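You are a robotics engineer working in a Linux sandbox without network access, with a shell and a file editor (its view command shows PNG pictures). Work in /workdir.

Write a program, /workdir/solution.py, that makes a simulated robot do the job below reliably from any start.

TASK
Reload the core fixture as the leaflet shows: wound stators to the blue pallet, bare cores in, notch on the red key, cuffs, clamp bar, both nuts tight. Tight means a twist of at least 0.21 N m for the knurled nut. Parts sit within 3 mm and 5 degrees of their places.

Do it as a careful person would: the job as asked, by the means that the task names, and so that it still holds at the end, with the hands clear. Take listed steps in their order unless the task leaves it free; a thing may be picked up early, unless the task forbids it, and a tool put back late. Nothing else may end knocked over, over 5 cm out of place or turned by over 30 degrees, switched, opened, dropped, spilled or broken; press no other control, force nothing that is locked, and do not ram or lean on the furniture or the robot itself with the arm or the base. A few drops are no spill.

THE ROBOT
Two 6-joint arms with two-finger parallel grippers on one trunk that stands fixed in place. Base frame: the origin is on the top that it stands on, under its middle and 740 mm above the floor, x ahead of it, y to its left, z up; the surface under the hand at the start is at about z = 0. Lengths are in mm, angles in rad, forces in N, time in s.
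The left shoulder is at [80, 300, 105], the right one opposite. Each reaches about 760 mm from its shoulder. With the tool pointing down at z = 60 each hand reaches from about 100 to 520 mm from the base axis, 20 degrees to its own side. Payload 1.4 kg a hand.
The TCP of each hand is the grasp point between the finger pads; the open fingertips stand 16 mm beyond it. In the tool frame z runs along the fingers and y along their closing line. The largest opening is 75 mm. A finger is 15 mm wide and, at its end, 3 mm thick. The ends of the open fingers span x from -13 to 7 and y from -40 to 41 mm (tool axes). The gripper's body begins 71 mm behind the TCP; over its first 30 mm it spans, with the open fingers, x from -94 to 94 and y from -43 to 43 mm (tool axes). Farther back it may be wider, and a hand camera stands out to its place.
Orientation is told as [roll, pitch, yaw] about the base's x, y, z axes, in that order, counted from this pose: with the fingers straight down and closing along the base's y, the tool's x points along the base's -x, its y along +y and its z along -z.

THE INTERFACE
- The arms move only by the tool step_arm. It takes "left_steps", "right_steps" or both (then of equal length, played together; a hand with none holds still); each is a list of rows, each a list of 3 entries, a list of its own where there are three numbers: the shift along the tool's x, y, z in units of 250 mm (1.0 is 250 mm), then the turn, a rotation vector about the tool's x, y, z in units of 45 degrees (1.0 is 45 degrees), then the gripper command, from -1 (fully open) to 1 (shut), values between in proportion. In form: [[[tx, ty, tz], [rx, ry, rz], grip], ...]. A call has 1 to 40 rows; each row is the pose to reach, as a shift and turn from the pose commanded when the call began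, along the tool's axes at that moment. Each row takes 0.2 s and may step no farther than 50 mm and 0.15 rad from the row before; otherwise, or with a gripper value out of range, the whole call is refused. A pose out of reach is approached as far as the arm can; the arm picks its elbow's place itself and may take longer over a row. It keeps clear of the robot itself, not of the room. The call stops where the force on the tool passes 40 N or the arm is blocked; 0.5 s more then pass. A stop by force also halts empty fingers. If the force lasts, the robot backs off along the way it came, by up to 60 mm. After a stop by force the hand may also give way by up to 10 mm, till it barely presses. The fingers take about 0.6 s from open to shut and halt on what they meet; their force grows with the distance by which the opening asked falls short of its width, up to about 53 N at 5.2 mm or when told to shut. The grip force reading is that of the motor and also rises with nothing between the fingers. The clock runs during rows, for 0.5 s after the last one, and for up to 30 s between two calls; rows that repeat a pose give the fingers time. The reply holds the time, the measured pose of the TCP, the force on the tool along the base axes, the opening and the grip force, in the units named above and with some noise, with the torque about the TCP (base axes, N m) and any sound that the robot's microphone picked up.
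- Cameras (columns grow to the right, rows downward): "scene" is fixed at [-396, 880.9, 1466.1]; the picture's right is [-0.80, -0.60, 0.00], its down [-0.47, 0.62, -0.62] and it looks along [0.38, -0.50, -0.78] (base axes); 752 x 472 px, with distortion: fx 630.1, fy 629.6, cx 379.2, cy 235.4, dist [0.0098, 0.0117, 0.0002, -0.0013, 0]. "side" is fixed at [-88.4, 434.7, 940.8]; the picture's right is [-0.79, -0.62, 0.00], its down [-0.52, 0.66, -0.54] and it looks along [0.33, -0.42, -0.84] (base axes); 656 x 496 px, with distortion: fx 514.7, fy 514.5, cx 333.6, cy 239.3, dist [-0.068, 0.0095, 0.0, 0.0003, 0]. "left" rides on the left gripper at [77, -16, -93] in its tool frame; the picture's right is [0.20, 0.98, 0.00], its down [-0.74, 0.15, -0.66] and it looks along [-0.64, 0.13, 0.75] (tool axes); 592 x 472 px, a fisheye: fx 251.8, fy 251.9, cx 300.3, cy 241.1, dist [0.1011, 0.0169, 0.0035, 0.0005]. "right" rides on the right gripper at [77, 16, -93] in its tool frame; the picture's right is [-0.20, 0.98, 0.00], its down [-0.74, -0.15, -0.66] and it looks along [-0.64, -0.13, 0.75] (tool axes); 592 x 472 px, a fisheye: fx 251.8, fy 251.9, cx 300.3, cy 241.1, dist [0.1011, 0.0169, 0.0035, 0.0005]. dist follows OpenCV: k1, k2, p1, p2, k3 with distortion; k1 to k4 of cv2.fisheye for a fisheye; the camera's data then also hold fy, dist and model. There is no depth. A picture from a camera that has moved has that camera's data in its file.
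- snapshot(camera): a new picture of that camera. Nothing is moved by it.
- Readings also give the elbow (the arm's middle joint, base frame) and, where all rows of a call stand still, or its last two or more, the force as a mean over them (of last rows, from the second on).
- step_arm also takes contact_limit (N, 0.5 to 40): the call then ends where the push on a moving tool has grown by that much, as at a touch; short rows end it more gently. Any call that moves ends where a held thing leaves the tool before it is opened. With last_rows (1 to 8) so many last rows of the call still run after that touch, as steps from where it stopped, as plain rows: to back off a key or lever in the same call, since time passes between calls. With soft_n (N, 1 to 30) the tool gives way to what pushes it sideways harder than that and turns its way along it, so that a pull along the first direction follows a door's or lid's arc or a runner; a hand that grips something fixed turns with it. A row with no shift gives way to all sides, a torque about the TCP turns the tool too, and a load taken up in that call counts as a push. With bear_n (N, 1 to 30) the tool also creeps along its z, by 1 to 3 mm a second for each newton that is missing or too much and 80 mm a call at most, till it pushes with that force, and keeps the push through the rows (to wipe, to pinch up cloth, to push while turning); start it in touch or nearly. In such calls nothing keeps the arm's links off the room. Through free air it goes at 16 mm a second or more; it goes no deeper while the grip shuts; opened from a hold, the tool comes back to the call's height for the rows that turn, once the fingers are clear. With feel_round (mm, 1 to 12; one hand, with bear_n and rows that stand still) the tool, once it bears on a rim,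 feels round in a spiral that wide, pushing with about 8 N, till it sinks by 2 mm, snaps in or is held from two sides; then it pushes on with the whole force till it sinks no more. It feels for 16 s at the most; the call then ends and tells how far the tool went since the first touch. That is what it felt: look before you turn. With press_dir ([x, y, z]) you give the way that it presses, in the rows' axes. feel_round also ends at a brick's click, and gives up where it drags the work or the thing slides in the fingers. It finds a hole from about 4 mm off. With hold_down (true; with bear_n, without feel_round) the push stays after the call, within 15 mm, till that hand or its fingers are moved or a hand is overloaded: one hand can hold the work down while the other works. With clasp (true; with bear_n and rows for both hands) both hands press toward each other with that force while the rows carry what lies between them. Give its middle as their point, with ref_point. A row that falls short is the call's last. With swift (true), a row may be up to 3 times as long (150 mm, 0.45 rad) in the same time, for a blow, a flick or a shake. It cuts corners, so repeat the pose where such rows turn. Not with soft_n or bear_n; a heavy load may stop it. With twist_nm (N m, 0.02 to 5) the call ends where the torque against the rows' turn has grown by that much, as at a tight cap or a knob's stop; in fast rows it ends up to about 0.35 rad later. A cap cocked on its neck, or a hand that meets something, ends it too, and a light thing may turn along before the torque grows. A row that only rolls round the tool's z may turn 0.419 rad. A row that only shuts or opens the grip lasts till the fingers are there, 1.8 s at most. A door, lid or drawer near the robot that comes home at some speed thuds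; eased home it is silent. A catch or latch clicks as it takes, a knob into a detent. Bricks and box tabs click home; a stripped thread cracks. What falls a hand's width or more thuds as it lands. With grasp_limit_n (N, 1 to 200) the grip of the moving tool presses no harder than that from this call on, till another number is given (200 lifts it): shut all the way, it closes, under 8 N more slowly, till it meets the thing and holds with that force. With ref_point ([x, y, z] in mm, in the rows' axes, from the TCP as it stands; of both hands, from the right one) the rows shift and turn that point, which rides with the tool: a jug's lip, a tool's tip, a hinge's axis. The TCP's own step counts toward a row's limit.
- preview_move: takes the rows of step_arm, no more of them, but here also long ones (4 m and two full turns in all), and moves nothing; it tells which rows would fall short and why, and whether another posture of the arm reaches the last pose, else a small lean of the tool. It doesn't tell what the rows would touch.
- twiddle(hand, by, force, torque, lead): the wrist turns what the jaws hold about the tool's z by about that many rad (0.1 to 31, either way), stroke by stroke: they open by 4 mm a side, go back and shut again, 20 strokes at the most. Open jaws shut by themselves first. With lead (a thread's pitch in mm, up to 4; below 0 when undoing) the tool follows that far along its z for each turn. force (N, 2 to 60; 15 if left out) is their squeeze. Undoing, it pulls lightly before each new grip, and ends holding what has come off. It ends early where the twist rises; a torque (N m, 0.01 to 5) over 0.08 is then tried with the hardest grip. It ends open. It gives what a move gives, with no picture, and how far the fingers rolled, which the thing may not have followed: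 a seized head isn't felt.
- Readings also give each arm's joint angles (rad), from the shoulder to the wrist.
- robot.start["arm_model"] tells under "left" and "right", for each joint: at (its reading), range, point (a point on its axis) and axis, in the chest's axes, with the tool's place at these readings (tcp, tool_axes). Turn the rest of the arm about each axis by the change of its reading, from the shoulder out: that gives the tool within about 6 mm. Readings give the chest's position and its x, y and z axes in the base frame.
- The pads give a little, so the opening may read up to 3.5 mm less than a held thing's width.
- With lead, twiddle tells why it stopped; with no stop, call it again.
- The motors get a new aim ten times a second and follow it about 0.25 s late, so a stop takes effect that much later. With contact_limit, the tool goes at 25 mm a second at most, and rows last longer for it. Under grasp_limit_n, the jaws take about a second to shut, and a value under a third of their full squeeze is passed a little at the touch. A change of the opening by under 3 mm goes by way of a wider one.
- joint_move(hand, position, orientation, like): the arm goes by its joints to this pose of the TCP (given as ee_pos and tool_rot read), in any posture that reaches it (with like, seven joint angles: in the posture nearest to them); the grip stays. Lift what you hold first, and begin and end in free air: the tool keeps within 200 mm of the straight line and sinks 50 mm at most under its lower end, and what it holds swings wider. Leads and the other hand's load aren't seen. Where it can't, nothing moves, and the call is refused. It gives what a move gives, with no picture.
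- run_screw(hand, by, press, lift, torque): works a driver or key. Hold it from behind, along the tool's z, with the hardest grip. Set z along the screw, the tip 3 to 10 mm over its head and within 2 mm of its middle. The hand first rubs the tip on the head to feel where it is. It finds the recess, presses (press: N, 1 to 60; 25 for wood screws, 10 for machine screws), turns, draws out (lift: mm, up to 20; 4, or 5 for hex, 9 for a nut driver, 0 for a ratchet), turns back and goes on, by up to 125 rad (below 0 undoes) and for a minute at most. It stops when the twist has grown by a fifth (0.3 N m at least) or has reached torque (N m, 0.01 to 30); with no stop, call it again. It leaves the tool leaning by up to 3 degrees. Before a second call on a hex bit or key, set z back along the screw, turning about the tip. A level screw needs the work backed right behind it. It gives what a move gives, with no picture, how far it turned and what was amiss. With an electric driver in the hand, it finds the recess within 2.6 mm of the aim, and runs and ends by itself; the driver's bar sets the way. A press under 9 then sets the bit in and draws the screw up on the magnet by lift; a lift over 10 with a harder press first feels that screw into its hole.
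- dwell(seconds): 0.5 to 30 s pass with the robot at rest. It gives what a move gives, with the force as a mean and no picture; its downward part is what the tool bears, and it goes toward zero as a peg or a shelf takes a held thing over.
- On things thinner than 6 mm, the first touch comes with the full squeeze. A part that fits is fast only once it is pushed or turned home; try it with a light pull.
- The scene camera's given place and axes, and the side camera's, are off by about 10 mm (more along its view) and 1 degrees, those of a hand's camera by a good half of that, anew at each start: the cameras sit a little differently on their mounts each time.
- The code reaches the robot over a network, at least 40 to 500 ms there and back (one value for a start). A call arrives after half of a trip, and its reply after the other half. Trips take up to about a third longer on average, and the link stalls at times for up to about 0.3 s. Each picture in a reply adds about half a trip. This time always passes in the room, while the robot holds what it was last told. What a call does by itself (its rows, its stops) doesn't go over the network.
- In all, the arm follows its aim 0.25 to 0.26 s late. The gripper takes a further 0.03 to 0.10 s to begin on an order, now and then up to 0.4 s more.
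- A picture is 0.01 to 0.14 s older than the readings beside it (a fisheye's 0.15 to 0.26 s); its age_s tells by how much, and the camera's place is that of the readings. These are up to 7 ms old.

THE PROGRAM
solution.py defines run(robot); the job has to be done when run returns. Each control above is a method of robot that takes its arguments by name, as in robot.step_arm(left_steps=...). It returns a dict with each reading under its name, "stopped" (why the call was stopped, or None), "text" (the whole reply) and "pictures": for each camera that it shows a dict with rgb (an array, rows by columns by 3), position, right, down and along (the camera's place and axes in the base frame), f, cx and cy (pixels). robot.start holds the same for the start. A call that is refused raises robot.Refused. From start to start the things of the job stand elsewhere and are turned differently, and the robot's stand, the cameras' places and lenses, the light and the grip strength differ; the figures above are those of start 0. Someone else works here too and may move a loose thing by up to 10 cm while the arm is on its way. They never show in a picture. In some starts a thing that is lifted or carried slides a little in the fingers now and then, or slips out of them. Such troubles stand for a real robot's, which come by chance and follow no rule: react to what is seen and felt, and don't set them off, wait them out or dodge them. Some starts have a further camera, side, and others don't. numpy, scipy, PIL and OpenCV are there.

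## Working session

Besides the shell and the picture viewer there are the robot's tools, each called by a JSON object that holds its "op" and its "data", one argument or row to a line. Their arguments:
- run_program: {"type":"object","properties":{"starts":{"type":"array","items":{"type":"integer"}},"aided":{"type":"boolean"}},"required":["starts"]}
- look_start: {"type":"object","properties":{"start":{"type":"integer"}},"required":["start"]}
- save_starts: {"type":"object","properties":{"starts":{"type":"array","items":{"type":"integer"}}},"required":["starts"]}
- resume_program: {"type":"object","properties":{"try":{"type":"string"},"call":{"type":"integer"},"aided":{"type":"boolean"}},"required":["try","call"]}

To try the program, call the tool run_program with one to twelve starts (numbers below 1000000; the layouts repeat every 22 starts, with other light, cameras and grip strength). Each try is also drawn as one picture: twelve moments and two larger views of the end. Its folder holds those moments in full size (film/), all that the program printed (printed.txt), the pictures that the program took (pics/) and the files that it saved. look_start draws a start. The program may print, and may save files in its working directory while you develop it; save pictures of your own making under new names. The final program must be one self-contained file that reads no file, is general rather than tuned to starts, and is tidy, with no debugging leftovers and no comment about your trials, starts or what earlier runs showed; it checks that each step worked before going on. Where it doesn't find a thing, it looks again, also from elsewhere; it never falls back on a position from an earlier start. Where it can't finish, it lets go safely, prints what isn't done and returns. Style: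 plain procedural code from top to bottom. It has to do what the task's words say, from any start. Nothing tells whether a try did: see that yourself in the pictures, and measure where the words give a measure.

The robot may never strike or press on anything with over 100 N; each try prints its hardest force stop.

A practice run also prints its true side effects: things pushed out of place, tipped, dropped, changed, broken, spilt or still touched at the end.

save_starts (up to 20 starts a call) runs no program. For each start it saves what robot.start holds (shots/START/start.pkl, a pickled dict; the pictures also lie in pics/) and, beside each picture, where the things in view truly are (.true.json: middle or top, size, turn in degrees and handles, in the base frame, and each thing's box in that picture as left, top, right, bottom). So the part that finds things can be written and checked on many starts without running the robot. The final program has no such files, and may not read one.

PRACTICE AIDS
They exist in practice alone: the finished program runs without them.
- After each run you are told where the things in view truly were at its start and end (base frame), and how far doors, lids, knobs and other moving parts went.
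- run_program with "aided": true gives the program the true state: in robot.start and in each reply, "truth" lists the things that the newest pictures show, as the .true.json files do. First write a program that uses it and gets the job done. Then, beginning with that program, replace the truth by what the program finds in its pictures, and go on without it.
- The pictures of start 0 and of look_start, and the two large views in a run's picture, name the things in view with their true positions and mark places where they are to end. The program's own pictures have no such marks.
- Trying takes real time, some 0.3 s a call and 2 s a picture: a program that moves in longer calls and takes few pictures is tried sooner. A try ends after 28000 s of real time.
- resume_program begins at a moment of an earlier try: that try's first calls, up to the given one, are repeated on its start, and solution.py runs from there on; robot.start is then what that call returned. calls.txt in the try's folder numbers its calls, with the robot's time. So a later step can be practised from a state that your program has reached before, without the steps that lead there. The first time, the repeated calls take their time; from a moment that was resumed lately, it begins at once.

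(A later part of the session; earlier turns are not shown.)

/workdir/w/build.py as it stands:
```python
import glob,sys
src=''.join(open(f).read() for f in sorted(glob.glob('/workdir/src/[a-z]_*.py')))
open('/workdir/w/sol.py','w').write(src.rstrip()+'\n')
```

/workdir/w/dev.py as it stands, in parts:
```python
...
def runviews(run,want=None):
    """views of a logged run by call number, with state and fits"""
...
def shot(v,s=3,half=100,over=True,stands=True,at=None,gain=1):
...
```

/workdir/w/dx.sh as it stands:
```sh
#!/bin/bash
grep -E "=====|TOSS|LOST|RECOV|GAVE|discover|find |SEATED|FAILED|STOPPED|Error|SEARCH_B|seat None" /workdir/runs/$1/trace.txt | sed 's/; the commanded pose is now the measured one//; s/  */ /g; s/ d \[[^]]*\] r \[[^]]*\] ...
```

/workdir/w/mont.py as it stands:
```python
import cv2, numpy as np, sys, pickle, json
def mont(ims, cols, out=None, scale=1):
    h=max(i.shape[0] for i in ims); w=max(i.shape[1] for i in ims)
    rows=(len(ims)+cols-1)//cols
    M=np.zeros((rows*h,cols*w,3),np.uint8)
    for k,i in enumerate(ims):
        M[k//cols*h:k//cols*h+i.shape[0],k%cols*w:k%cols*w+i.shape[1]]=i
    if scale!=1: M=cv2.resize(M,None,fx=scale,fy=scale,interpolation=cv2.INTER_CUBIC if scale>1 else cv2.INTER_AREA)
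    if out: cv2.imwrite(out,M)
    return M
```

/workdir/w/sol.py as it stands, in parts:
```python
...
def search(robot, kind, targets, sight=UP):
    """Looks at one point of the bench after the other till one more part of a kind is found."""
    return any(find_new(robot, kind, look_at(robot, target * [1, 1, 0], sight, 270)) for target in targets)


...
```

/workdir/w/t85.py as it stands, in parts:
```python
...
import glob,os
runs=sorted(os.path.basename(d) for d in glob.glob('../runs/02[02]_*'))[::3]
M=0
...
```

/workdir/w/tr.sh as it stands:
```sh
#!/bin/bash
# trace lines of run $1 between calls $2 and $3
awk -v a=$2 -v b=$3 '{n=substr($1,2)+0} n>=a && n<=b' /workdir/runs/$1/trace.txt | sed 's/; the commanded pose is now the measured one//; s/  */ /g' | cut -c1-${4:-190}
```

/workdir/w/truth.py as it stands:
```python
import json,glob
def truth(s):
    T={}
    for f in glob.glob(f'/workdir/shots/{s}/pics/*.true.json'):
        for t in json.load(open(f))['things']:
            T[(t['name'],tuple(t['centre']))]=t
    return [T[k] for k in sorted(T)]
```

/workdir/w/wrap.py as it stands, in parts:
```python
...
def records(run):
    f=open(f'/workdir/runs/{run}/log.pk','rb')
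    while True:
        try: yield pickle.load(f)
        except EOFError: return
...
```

```bash
cd /workdir/w; cat dropx.py; cat dx.sh; cat ed.py; for d in ../runs/0*; do [ -f $d/trace.txt ] && grep -H "STOPPED.*left the tool" $d/trace.txt | sed 's/..\/runs\///; s/\/trace.txt//; s/STOPPED step_arm stopped in//; s/: the held.*//' ; done | tr '\n' ';'
```

```text
"""dev: toss parts on purpose, then let the program recover them"""
import numpy as np, sol as S
from sol import *
def toss(L,part,rng,tilt,over):
    kind=part['kind']; plan=S.approach(L,part,None)
    if not plan: return False
    hand=plan['hand']; picks=S.pick_costs(part,hand)[hand]-(20*np.minimum(abs(PITCHES),.7) if tilt>2 else 0)
    yaw,pitch=np.unravel_index(picks.argmin(),picks.shape); plan=L.plan=S.make_plan(part,hand,yaw,pitch,plan['goal'],None,0)
    S.travel(L,hand,S.lifted(hand,S.joints_for(hand,part['pose'],plan['hold']),HOVER)); S.find_again(part,S.look(L,hand))
    if not S.pick(L,plan): return False
    return let_fall(L,hand,rng,tilt,over)
def let_fall(L,hand,rng,tilt,over):
    part=arms[hand]['part']; kind=part['kind']; hold=arms[hand]['hold']; c=hold[1][1]; sq=turn(2,np.arctan2(c[0],c[1])); n=30000
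    if over: at=carry(S.stand_pose('fixture'),rng.uniform(-1,1,(n,3))*[45,170,0])+(rng.uniform(105,125) +20*(kind=='stator'))*UP
    else: at=rng.choice(np.array([s for s in S.free_spots(part,part['pose'][0]) if abs(s[1])<430]),n)+rng.uniform(50,190,(n,1))*UP
    t=rng.choice([-1,1],n)*rng.uniform(0,3,n); poses=at,turn(2,rng.uniform(0,7,n))@turn(1,t)@sq; tools=compose(poses,invert(hold)); q=S.inverse(hand,tools)
    k=S.joint_room(hand,q)>.15; q,t,at=q[k],t[k],at[k]; tools=tools[0][k],tools[1][k]
    P=carry(tools,S.gripper_points(hand,70)); ok=(S.joint_room(hand,q)>.15)&(S.body_room(hand,q)>15)&(np.minimum(S.nearest(P,S.all_solids()),P[...,2]).min(1)>18)
    cost=np.where(ok,abs(abs(t)-tilt)+at[:,2]/250+.05*norm(np.nan_to_num(q)-S.true_joints(hand)),99); k=cost.argmin()
    if cost[k]<99: S.travel(L,hand,q[k])
    L.say('TOSS',kind,S.held_pose(hand)[0],'tilt %.0f'%np.degrees(tilt_of(S.held_pose(hand))))
    S.set_opening(L,hand,75); return hand
def work(L):
    S.prepare_shapes(); S.reset_arms(L); assert S.map_bench(S.survey(L))
    rng=np.random.default_rng(int(abs(S.stand_pose('fixture')[0][1])*1000))
    for kind,tilt,over in (('nut',2.8,0),('cuff',2.8,0),('core',2.8,0),('stator',2.8,0),('nut',rng.uniform(0,1.5),1),('cuff',rng.uniform(0,1),1),('core',rng.uniform(0,1),1),('stator',rng.uniform(0,1),1)):
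        C=[p for p in S.loose_parts(kind) if tilt_of(p['pose'])<.6 and not p.get('used')] or [p for p in S.loose_parts(kind) if tilt_of(p['pose'])<.6]
        if not C: continue
        part=min(C,key=lambda p:min(c.min() for c in S.pick_costs(p).values())); L.say('=====',kind,tilt,over)
        hand=toss(L,part,rng,tilt,over)
        if not hand: continue
        S.let_go(L,hand,S.held_pose(hand)); others=[p for p in S.parts_of(kind) if p is not part]; S.search_near(L,part)
        for k in range(6):
            new=[p for p in S.parts_of(kind) if not any(p is o for o in others)]
            if not new:
                if k>2 or not S.search_bench(L,kind): L.say('LOST'); break
                continue
            p=new[-1]; p['used']=True
            if p['seat'] or kind in('nut','cuff') and k and tilt_of(p['pose'])<.15 and p['inspected'] and p['pose'][0][2]<14: L.say('RECOVERED',kind,k); break
            S.move_part(L,p,S.free_seats(kind)[0] if kind in('stator','core') else None)
        else: L.say('GAVE UP',kind)
    for h in HANDS: S.park(L,h)
#!/bin/bash
grep -E "=====|TOSS|LOST|RECOV|GAVE|discover|find |SEATED|FAILED|STOPPED|Error|SEARCH_B|seat None" /workdir/runs/$1/trace.txt | sed 's/; the commanded pose is now the measured one//; s/  */ /g; s/ d \[[^]]*\] r \[[^]]*\]//; s/ loc\[[^]]*\]//; s/find True/f/' | cut -c1-${2:-130}
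def sub(p,a,b,n=1):
    p='/workdir/src/'+p if '/' not in p else p
    s=open(p).read(); assert s.count(a)>=1,(p,a); open(p,'w').write(s.replace(a,b) if n==0 else s.replace(a,b,n))
def between(p,a,b,new):
    p='/workdir/src/'+p if '/' not in p else p
    s=open(p).read(); i=s.index(a); j=s.index(b,i) if b else len(s); open(p,'w').write(s[:i]+new+s[j:])
015_start100:[293]  row 5 (right hand);015_start101:[47]  row 8 (right hand);015_start101:[1047]  row 5 (left hand);015_start131:[729]  row 27 (left hand);015_start131:[1181]  row 4 (right hand);016_start110:[283]  row 20 (right hand);016_start110:[288]  row 15 (right hand);017_start222:[78]  row 13 (right hand);017_start222:[384]  row 7 (right hand);017_start224:[347]  row 7 (right hand);020_start232:[154]  row 7 (left hand);020_start233:[47]  row 8 (right hand);020_start236:[61]  row 11 (right hand);020_start237:[91]  row 7 (left hand);021_start252:[188]  row 7 (right hand);021_start252:[250]  row 8 (right hand);021_start252:[370]  row 9 (right hand);021_start254:[252]  row 9 (right hand);022_start266:[78]  row 11 (right hand);022_start267:[96]  row 8 (right hand);022_start267:[216]  row 8 (left hand);022_start272:[168]  row 9 (left hand);022_start282:[88]  row 18 (right hand);023_start289:[47]  row 7 (right hand);023_start291:[130]  row 8 (left hand);023_start295:[150]  row 8 (left hand);026_start330:[178]  row 8 (right hand);026_start339:[140]  row 8 (left hand);026_start339:[354]  row 8 (right hand);026_start340:[127]  row 10 (right hand);026_start344:[48]  row 8 (right hand);029_start359:[181]  row 5 (right hand);029_start371:[47]  row 22 (right hand);029_start371:[100]  row 8 (right hand);
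```

```bash
cd /workdir/w; cat > t91.py <<'E'
from dev import *
ns=(52,61,91,103,145,174,188,221)
V=runviews('029_start371',set(ns))
ims=[]
for n in ns: ims.append(shot(V[n],2,115,over=False,gain=1.3))
mont(ims,4,'a.png')
for r in records('029_start371'):
    if r[0]=='call' and 91<=r[1]<=102 and r[2]=='step_arm': print(r[1],r[4]['right_ee_pos'],r[4]['right_tool_rot'],r[4]['right_contact_force'],r[4]['right_gripper_width'],r[4]['right_grasp_force'])
E
python t91.py
```

```text
92 [261.4, -164.5, 106.5] [0.52, -0.171, -0.722] [0.6, -2.1, 1.7] 70.4 0.1
93 [268.6, -150.7, 70.0] [0.513, -0.167, -0.721] [-2.2, -3.8, 5.6] 69.9 0.1
94 [269.1, -150.9, 69.9] [0.515, -0.166, -0.721] [-5.2, -3.3, 3.2] 69.9 0.0
95 [269.1, -150.9, 69.6] [0.515, -0.166, -0.721] [-5.6, -3.9, 5.3] 70.2 0.1
96 [269.3, -150.6, 70.7] [0.515, -0.168, -0.721] [-1.5, -3.0, 3.9] 70.2 0.1
97 [269.2, -150.6, 70.2] [0.515, -0.168, -0.719] [-3.3, -5.1, 4.1] 70.2 0.1
98 [269.2, -150.9, 69.8] [0.515, -0.168, -0.719] [-4.9, -3.6, 5.0] 69.8 0.2
99 [272.0, -148.8, 71.0] [0.527, -0.169, -0.719] [-3.5, -4.4, 3.1] 55.3 59.9
100 [263.0, -162.1, 112.6] [0.548, -0.175, -0.726] [0.0, 0.3, -0.3] 0.2 45.9
101 [263.2, -162.5, 112.6] [0.548, -0.175, -0.728] [-1.1, 1.2, -0.2] 69.6 0.1
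102 [249.3, -182.6, 157.0] [0.544, -0.187, -0.726] [-1.4, 2.1, -1.9] 69.6 0.0
```

View /workdir/w/a.png

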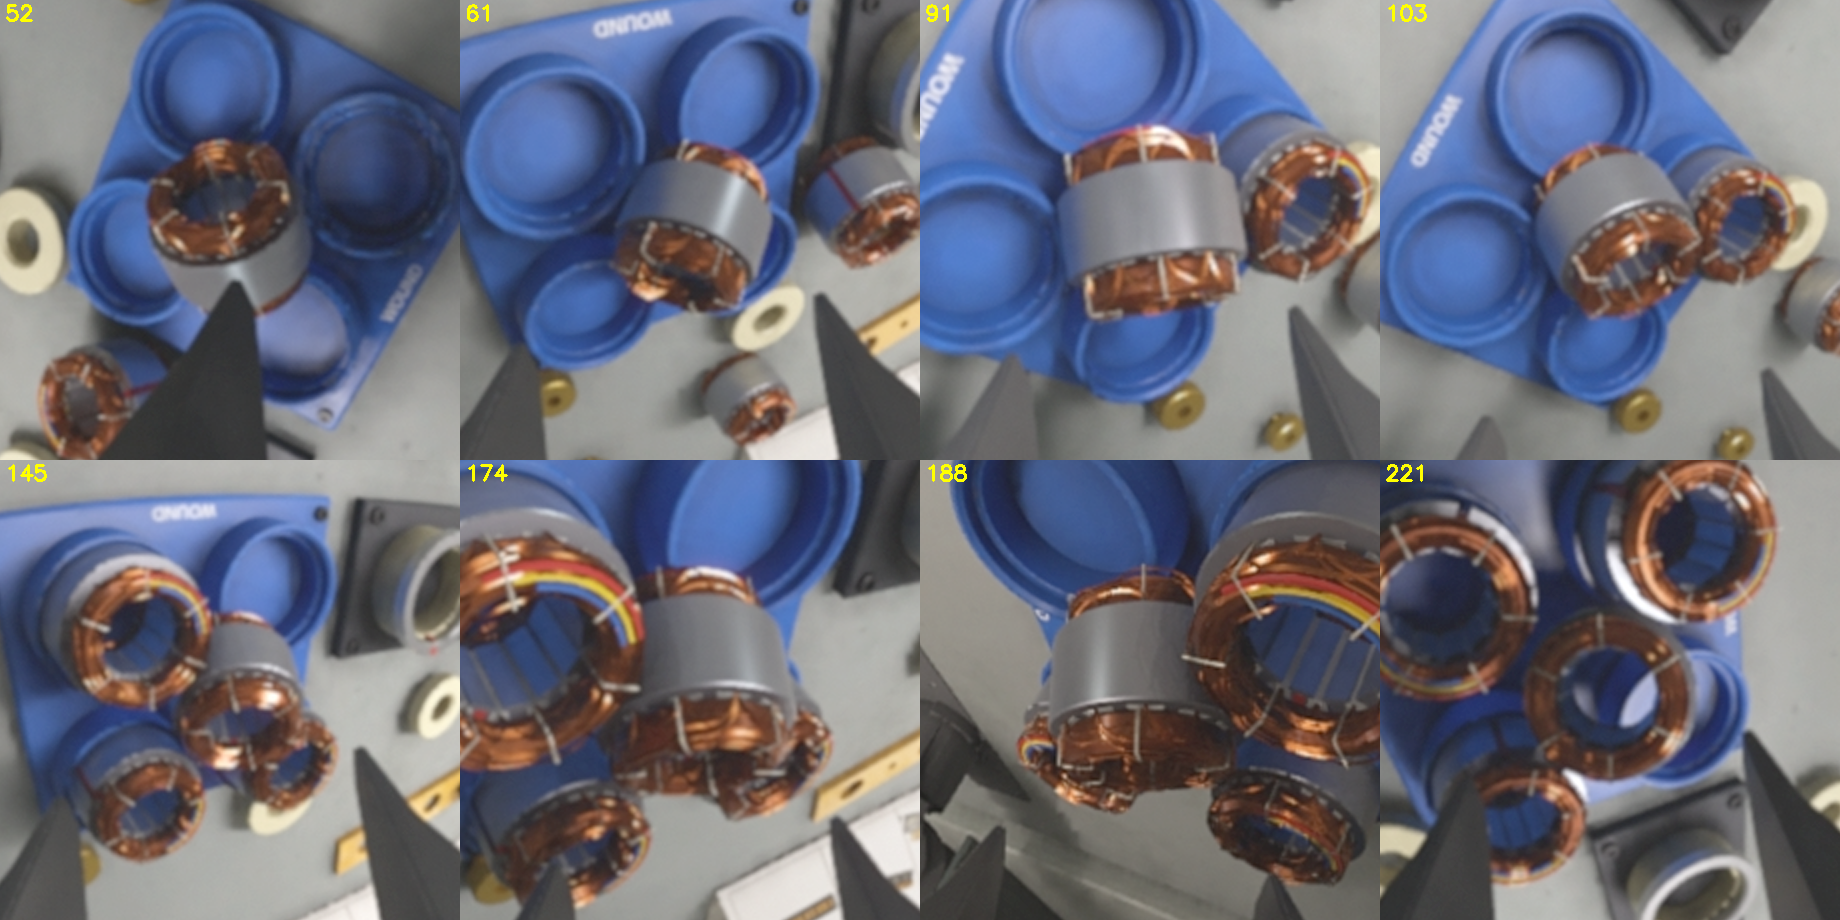

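```bash
cd /workdir/w; cat > t92.py <<'E'
import glob,re,collections,numpy as np
C=collections.defaultdict(list); bars=[]
for f in sorted(glob.glob('../runs/02[2369]_*/trace.txt')):
    kind=None; n=0
    for l in open(f):
        m=re.match(r'\[\d+\] plan (\w+)',l)
        if m:
            if n: C[kind].append(n)
            if n>2: print(f[8:20],kind,n,l[:6])
            kind=m[1]; n=0
        if 'wobble' in l: n+=1
        if kind=='bar' and ' find True' in l: bars.append((float(re.search(r's(\d\.\d+)',l)[1]),f[8:20]))
for k,v in C.items(): print(k,collections.Counter(v))
print(sorted(bars)[:25])
E
python t92.py; ./tr.sh 029_start356 254 275 150 | grep -v examine
cat > t91.py <<'E'
from dev import *
ns=(225,232,246,268)
V=runviews('029_start356',set(range(225,275)))
print(list(V))
ims=[]
for n in (225,246,[n for n in V if V[n]['fits'] and V[n]['fits'][0][3]][-1]): ims.append(shot(V[n],2,200,over=True,gain=1.2))
mont(ims,3,'a.png',0.8)
E
python t91.py
```

```text
022_start272 stator 3 [113] 
023_start295 core 4 [244] 
026_start330 core 3 [160] 
026_start339 core 4 [256] 
026_start340 bar 3 [284] 
029_start356 bar 4 [264] 
029_start371 stator 3 [89] p
stator Counter({1: 189, 3: 2})
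core Counter({1: 165, 2: 18, 4: 2, 3: 1})
cuff Counter({1: 169, 2: 3})
bar Counter({1: 30, 2: 12, 3: 1, 4: 1})
nut Counter({1: 43})
[(0.51, '029_start359'), (0.53, '029_start359'), (0.53, '029_start359'), (0.54, '029_start359'), (0.54, '029_start359'), (0.55, '029_start359'), (0.55, '029_start359'), (0.55, '029_start359'), (0.56, '029_start359'), (0.87, '026_start330'), (0.89, '029_start354'), (0.9, '022_start271'), (0.9, '022_start282'), (0.9, '022_start285'), (0.9, '023_start289'), (0.9, '023_start290'), (0.9, '023_start291'), (0.9, '023_start296'), (0.9, '023_start307'), (0.9, '026_start350'), (0.9, '029_start356'), (0.9, '029_start356'), (0.9, '029_start370'), (0.91, '022_start266'), (0.91, '022_start270')]
[257] find True s0.90 d [-3. -1.3 0.7] r [-0.1 0. -0.5] t0 loc[25. 10. 0.] T[ 473 -499 16] y-169 t0
[264] INSPECTED bar True
[264] plan bar [ 458.9 -501.6 1.5] t1 y-79 right c0 seat ('bar', 0) th0.0 
[266] find True s0.90 d [1.8 0. 0.3] r [-0. 0.4 0.2] t1 loc[55. 27. 0.] T[ 473 -499 16] y-169 t0
[266] plan bar [ 460.6 -501.6 1.8] t1 y-79 right c-5 seat ('bar', 0) th0.0 
[270] shut at [-1. -0. -2.1]
[271] width 21.3
[274] hold s0.47 d [ 1.4 0.4 -1.5] r [ 0. -0.1 0.8] loc[88. 64. 0.] now [-0.8 -2. 36. ] r[ 0 1 -1]
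[225, 232, 239, 246, 253, 257, 260, 262, 264, 266, 274]
```

View /workdir/w/a.png

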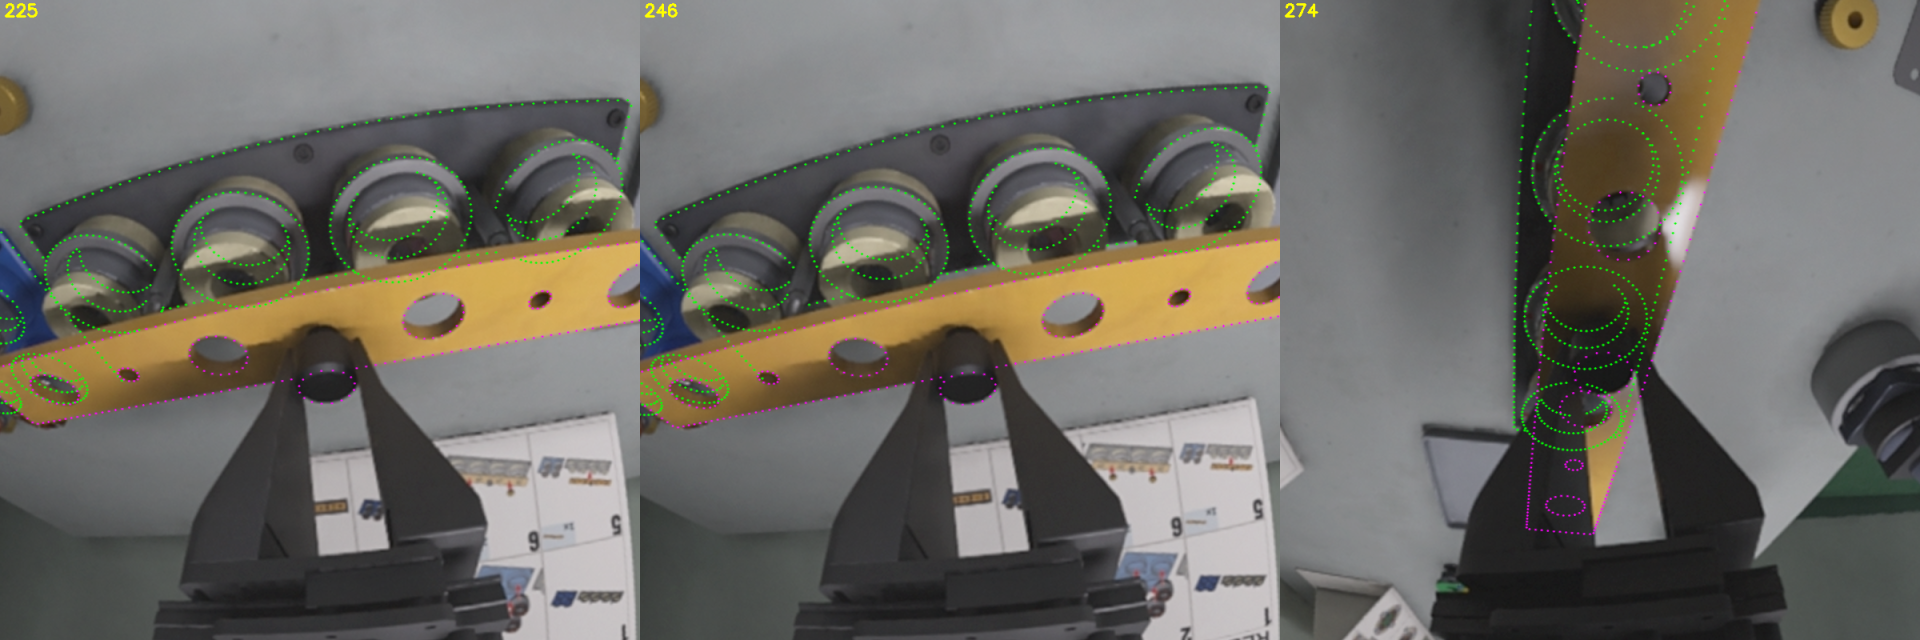

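```bash
cd /workdir; ls; ls w | head -100; wc -l src/*.py; cmp solution.py w/final_024.py && echo same
```

```text
pics
runs
shots
solution.py
src
start0
w
005_start0.poses
005_start1.poses
005_start12.poses
__pycache__
a.png
b.png
ba.py
ba0.pkl
ba2.py
ba3.py
build.py
c.png
cal0.pkl
cal0.py
cal1.py
cam.py
cam_015_start100.pkl
cam_015_start101.pkl
cam_015_start110.pkl
cam_015_start131.pkl
cam_015_start134.pkl
cases.pkl
cmds.pkl
dev.py
devsol.py
dropx.py
dx.sh
e1.py
e10.py
e11.py
e12.py
e13.py
e14.py
e2.py
e3.py
e4.py
e5.py
e6.py
e7.py
e8.py
e9.py
ed.py
f0.py
f1.py
fake.py
fake2.py
final_024.py
fk2.py
geo.py
groups.pkl
guard.npy
guard_fit.pkl
ins.py
k0.py
k1.pkl
k2.pkl
k3.pkl
k_cuff.pkl
k_nut.pkl
kin.py
lint.py
looks.pkl
map0.pkl
map100.pkl
map101.pkl
map110.pkl
map112.pkl
map115.pkl
map117.pkl
map118.pkl
map124.pkl
map125.pkl
map126.pkl
map129.pkl
map131.pkl
map134.pkl
map21.pkl
map223.pkl
map227.pkl
map228.pkl
map_015_start100.pkl
map_015_start101.pkl
map_015_start110.pkl
map_015_start131.pkl
map_015_start134.pkl
maps
mont.py
mot.py
nutx.py
o1.txt
o2.txt
odd.sh
pal.py
prev.py
raw.py
rep.sh
rp.py
scene0.png
scene1.png
scene2.png
   131 src/a_geom.py
   119 src/b_models.py
   181 src/c_vision.py
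   206 src/d_calib.py
   485 src/e_parts.py
   275 src/f_motion.py
   234 src/g_plan.py
   436 src/h_task.py
  2067 total
same
```

```bash
cd /workdir; cat src/g_*.py | head -520
```

```text
# ---------------------------------------------------------------- planning

PAD = np.array([0.0, 0.0, 10.0])
YAWS = np.arange(36) * np.pi / 18
PITCHES = np.arange(-31, 32) * 0.1
HANDOVER_COST = 14
COST_LIMIT = 70


def grasps(kind):
    """The tool's poses in a part's frame, by yaw about the part's axis and pitch about the closing line."""
    grip, middle = SHAPES[kind]["grip"], SHAPES[kind]["solids"][0][2]
    rot = turn(2, YAWS)[:, None] @ turn(1, PITCHES) @ TOOL_DOWN
    return np.interp(abs(PITCHES), (1.1, 2.1), (grip, 2 * middle - grip))[:, None] * UP - rot @ PAD, rot


def closeness(places, solids, margins=0.0):
    """A cost that grows steeply as sets of points come near solids, the bench or unknown clutter."""
    gaps = [(gap - margins).min(-1) for gap in distances(places, solids, 25)]
    clutter = (ramp(-room_at(places), -14, -4) * ramp(-places[..., 2], -50, -25)).max(-1)
    return np.exp(np.minimum(4 - np.array(gaps + [99 + clutter]), 30) / 2.5).sum(0) + 4 * clutter


def tool_costs(hand, tools, opening, solids, spare=0):
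    """How hard it is to have the open gripper at each of these poses, with some room to spare."""
    points, q = gripper_points(hand, opening), inverse(hand, tools)
    margins, room = spare + 7 * ramp(-points[:, 2], 0, 60), joint_room(hand, q)
    floor = (carry(tools, points)[..., 2] - margins).min(-1)
    costs, usable = np.full(room.shape, np.inf), (room > 0.05) & (floor > 0) & (tools[1][..., 2, 2] < -0.3)
    if usable.any():
        places = carry((tools[0][usable], tools[1][usable]), points)
        above = inverse(hand, (tools[0][usable] + 40 * UP, tools[1][usable]))
        guard = np.minimum(body_room(hand, q[usable]), body_room(hand, np.where(np.isnan(above), q[usable], above)) + 3)
        costs[usable] = (closeness(places, solids, margins) + 70 * ramp(-guard, -18, 2)**2
                         + sum(20 * np.exp(-(norm(q[usable] - failed) / 0.35)**2) for failed in arms[hand]["blocked"]))
    slant = 1 + tools[1][..., 2, 2]
    return costs + np.exp(np.minimum(4 - floor, 30) / 2.5) + 3 * ramp(-room, -0.3, -0.05)**2 + 4 * slant


def grasp_costs(hand, kind, pose, solids):
    return tool_costs(hand, compose(pose, grasps(kind)), SHAPES[kind]["opening"], solids)


def viewpoint(target, sight, distance):
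    """A hand and its joint angles for a clear look at a point from about a direction, and how far off that is."""
    random, solids, options = np.random.default_rng(0), all_solids(), []
    yaw, pitch, roll, stretch = random.uniform(-1, 1, (4, 1500))
    rot = turn(2, np.pi * yaw) @ turn(1, pitch) @ turn(0, 0.6 * roll) @ TOOL_DOWN
    for hand in HANDS:
        eye, axes = mount_pose(hand)
        ray = rot @ axes @ unit(np.array([0, -0.3, 1]))
        tools = target - distance * (1 + 0.2 * stretch[:, None]) * ray - rot @ eye, rot
        q, off = inverse(hand, tools), np.arccos(np.clip(-ray @ sight, -1, 1))
        costs = tool_costs(hand, tools, 75, solids, 20) + 30 * off**2 + 2 * norm(np.nan_to_num(q) - true_joints(hand))
        options.append((costs.min(), hand, q[costs.argmin()], off[costs.argmin()]))
    cost, *best = min(options, key=lambda option: option[0])
    return best if cost < COST_LIMIT else None


def turned(costs):
    """Grasp costs for each turn of the part about the vertical."""
    return costs[(np.arange(36)[:, None] + np.arange(36)) % 36]


def loose_parts(kind=None):
    return [part for part in world["parts"] if not part["seat"] and kind in (None, part["kind"])]


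def gap_between(part, kind, pose):
    return nearest(carry(part["pose"], hull_points(part["kind"])), solids_of(kind, pose)).min()


def stroke_for(hand, seat, hold):
    """The headings along the longest clockwise turn that a hand can give a nut on its stud."""
    poses = np.tile(seat_pose(seat)[0], (36, 1)), turn(2, YAWS)
    free = tool_costs(hand, compose(poses, invert(hold)), SHAPES["nut"]["opening"], all_solids()) < 5
    lengths = np.cumprod(free[(np.arange(36)[:, None] - np.arange(36)) % 36], 1).sum(1)
    return YAWS[lengths.argmax()] - np.arange(0, YAWS[max(lengths.max() - 1, 3)], 0.13)


def seat_costs(hand, seat, part):
    """Grasp costs at a seat, for each turn of the part that fits it."""
    kind, pose = seat[0], seat_pose(seat)
    blocked = any(gap_between(other, kind, pose) < 0 for other in loose_parts() if other is not part)
    costs = turned(grasp_costs(hand, kind, pose, all_solids(part))) + 6 * PITCHES**2 + 200 * blocked
    costs[np.arange(36) % (36 // SHAPES[kind]["alike"]) > 0] = np.inf
    if kind == "nut":
        span = np.ptp(stroke_for(hand, seat, (SHAPES[kind]["grip"] * UP + PAD, TOOL_DOWN)))
        costs[..., (abs(PITCHES) > 0.01) | (span < 1)] = np.inf
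        costs += 30 / span - 7
    return costs


def free_spots(part, target):
    """Roomy points of the bench, the ones on the way from the part to the target first."""
    points, found = BENCH[65:250:5, 140:640:5].reshape(-1, 3), []
    room = np.minimum(nearest(points + 8 * UP, all_solids(part)), room_at(points))
    merit = np.minimum(room, 95) - 0.08 * (norm(points - part["pose"][0]) + norm(points - target))
    merit[room < SHAPES[part["kind"]]["width"] / 2 + 16] = -np.inf
    while len(found) < 12 and merit.max() > -np.inf:
        found.append(points[merit.argmax()])
        merit[norm(points - found[-1]) < 65] = -np.inf
    return found


def make_plan(part, hand, yaw, pitch, goal, seat, cost):
    position, rot = grasps(part["kind"])
    hold = invert((position[yaw, pitch], rot[yaw, pitch]))
    return dict(part=part, hand=hand, hold=hold, goal=goal, seat=seat, cost=cost)


def direct_plan(part, picks, seat, places):
    """The best way to take a part straight to a seat."""
    costs = np.array([picks[hand] + places[hand] for hand in HANDS])
    side, spin, yaw, pitch = np.unravel_index(costs.argmin(), costs.shape)
    goal = compose(seat_pose(seat), (np.zeros(3), turn(2, YAWS[spin])))
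    return make_plan(part, HANDS[side], yaw, pitch, goal, seat, costs.min())


def release_cost(tilt):
    """The cost of letting a part go at a tilt, from which it should come to stand or to lie on its side."""
    return np.interp(abs(tilt), (0, 0.2, 0.41, 0.5, 1.2, 1.29, 1.55, 1.91, 2), (0, 1.6, 6.6, 200, 200, 15, 8, 26, 200))


def spot_costs(kind, spot, side, solids, onward):
    """For a part standing on a spot, or lying on one or the other side: the costs of grasps there and of going on."""
    shape = SHAPES[kind]
    pose = spot + (shape["width"] / 2 - shape["grip"] if side else shape["rest"]) * UP, np.eye(3)
    there = {hand: turned(grasp_costs(hand, kind, pose, solids)) for hand in HANDS}
    if side:
        either = np.min([(costs, np.roll(costs[..., ::-1], 18, 0)) for costs in there.values()], (0, 1))
        pitches = abs(PITCHES - side * np.pi / 2)
        return there, (either + np.where(pitches < 1.2, 4 * pitches**2, np.inf)).min(-1)
    later = closeness(carry((pose[0], turn(2, YAWS)), hull_points(kind)), solids, 5)
    if onward:
        later = later + np.min([(there[hand] + onward[hand]).min((1, 2)) for hand in HANDS], 0)
    return there, later[:, None]


def indirect_plan(part, picks, target, onward):
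    """The best way to put a part on a free spot, given the grasp costs for its way on from there.

    A part that lies on its side or upside down may be laid on its side, to be stood up with the next grasp.
    """
    kind, solids, best = part["kind"], all_solids(part), dict(cost=np.inf)
    tilts = PITCHES - PITCHES[:, None]
    for side in (0, 1, -1) if tilt_of(part["pose"]) > 1 else (0,):
        releases = np.where(np.rint(tilts / (np.pi / 2)) == side, release_cost(tilts), np.inf)
        releases += HANDOVER_COST * (side and tilt_of(part["pose"]) < 2)
        for spot in free_spots(part, target):
            there, later = spot_costs(kind, spot, side, solids, onward)
            for hand in HANDS:
                holds = picks[hand][:, :, None] + releases
                costs = holds.min(1) + there[hand] + later[..., None] + HANDOVER_COST
                if costs.min() < best["cost"]:
                    spin, yaw, final = np.unravel_index(costs.argmin(), costs.shape)
                    pitch = holds[yaw, :, final].argmin()
                    rot = turn(2, YAWS[spin] + YAWS[yaw]) @ turn(1, tilts[pitch, final]) @ turn(2, -YAWS[yaw])
                    best = make_plan(part, hand, yaw, pitch, resting(kind, (spot, rot)), None, costs.min())
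    return best


def pick_costs(part, settled=None, added=NO_SOLIDS):
    """Grasp costs for a part where it lies, maybe with solids added. A settled hand would rather stay as it is."""
    kind, solids = part["kind"], np.vstack([all_solids(part), added])
    swept = closeness(carry(part["pose"], hull_points(kind))[None] + 25 * UP, solids, -6)[0]
    costs = {hand: grasp_costs(hand, kind, part["pose"], solids) + min(swept, 30) for hand in HANDS}
    if settled:
        likeness = (compose(part["pose"], grasps(kind))[1] * tool_pose(settled)[1]).sum((-1, -2))
        costs[settled] = costs[settled] - 5 * ramp(likeness, 2.5, 3)
    return costs


def cheapest(costs):
    return min(costs[hand].min() for hand in HANDS)


def free_seats(kind):
    taken = [part["seat"] for part in world["parts"]]
    return [(kind, number) for number in range(WANTED[kind]) if (kind, number) not in taken]


def plan_part(part, seat, settled=None):
    """The best next move for a part on its way to a seat, or with no seat out of the way."""
    picks = pick_costs(part, settled)
    if not seat:
        return indirect_plan(part, picks, part["pose"][0], None)
    places = {hand: seat_costs(hand, seat, part) for hand in HANDS}
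    best = direct_plan(part, picks, seat, places)
    if part["kind"] == "nut" and tilt_of(part["pose"]) > 0.15:
        best["cost"] += 30
    if best["cost"] > HANDOVER_COST + 8 + cheapest(picks):
        onward = {hand: places[hand].min(0) for hand in HANDS}
        best = min(best, indirect_plan(part, picks, seat_pose(seat)[0], onward), key=lambda plan: plan["cost"])
    return best


def easiest_goal(hand, poses, extra=0):
    """Of many poses for the held part, the one that the hand reaches best, or None."""
    arm = arms[hand]
    costs = tool_costs(hand, compose(poses, invert(arm["hold"])), SHAPES[arm["part"]["kind"]]["opening"], all_solids())
    costs = costs + extra + 2 * norm(to_vector(poses[1] @ compose(tool_pose(hand), arm["hold"])[1].T))
    return (poses[0][costs.argmin()], poses[1][costs.argmin()]) if costs.min() < COST_LIMIT else None


def spare_goal(hand):
    """A pose in which the hand can set down the part that it holds, on a free spot or where it was; or None."""
    part, pose = arms[hand]["part"], compose(tool_pose(hand), arms[hand]["hold"])
    closing = arms[hand]["hold"][1][1]
    squared = turn(2, np.arctan2(closing[0], closing[1]))
    rots = [turn(2, yaw) @ turn(1, tilt) @ squared
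            for yaw in YAWS[::2] for tilt in (0, -0.2, 0.2, -0.4, 0.4, -1.5, 1.5)]
    spots = free_spots(dict(part, pose=pose), pose[0])
    options = [resting(part["kind"], (spot, rot)) for spot in spots for rot in rots]
    poses = [np.array(column) for column in zip(part["pose"], *options)]
    crowded = closeness(carry(poses, hull_points(part["kind"])), all_solids(), 3)
    return easiest_goal(hand, poses, np.r_[10, (crowded + release_cost(tilt_of(poses)))[1:]])


def choose_move(kind):
    """Pairs the loose parts of a kind with the free seats, and gives the pair that is easiest now."""
    parts, seats = loose_parts(kind), free_seats(kind)
    costs = np.zeros((len(parts), len(seats)))
    for row, part in enumerate(parts):
        picks = pick_costs(part)
        least = min(cheapest(picks), COST_LIMIT)
        for column, seat in enumerate(seats):
            places = {hand: seat_costs(hand, seat, part) for hand in HANDS}
            detour = least + HANDOVER_COST + 8 + min(cheapest(places), COST_LIMIT)
            costs[row, column] = min(direct_plan(part, picks, seat, places)["cost"], detour) + 10 * part["misses"]
    row, column = min(zip(*linear_sum_assignment(costs)), key=lambda pair: costs[pair])
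    return parts[row], seats[column]
```

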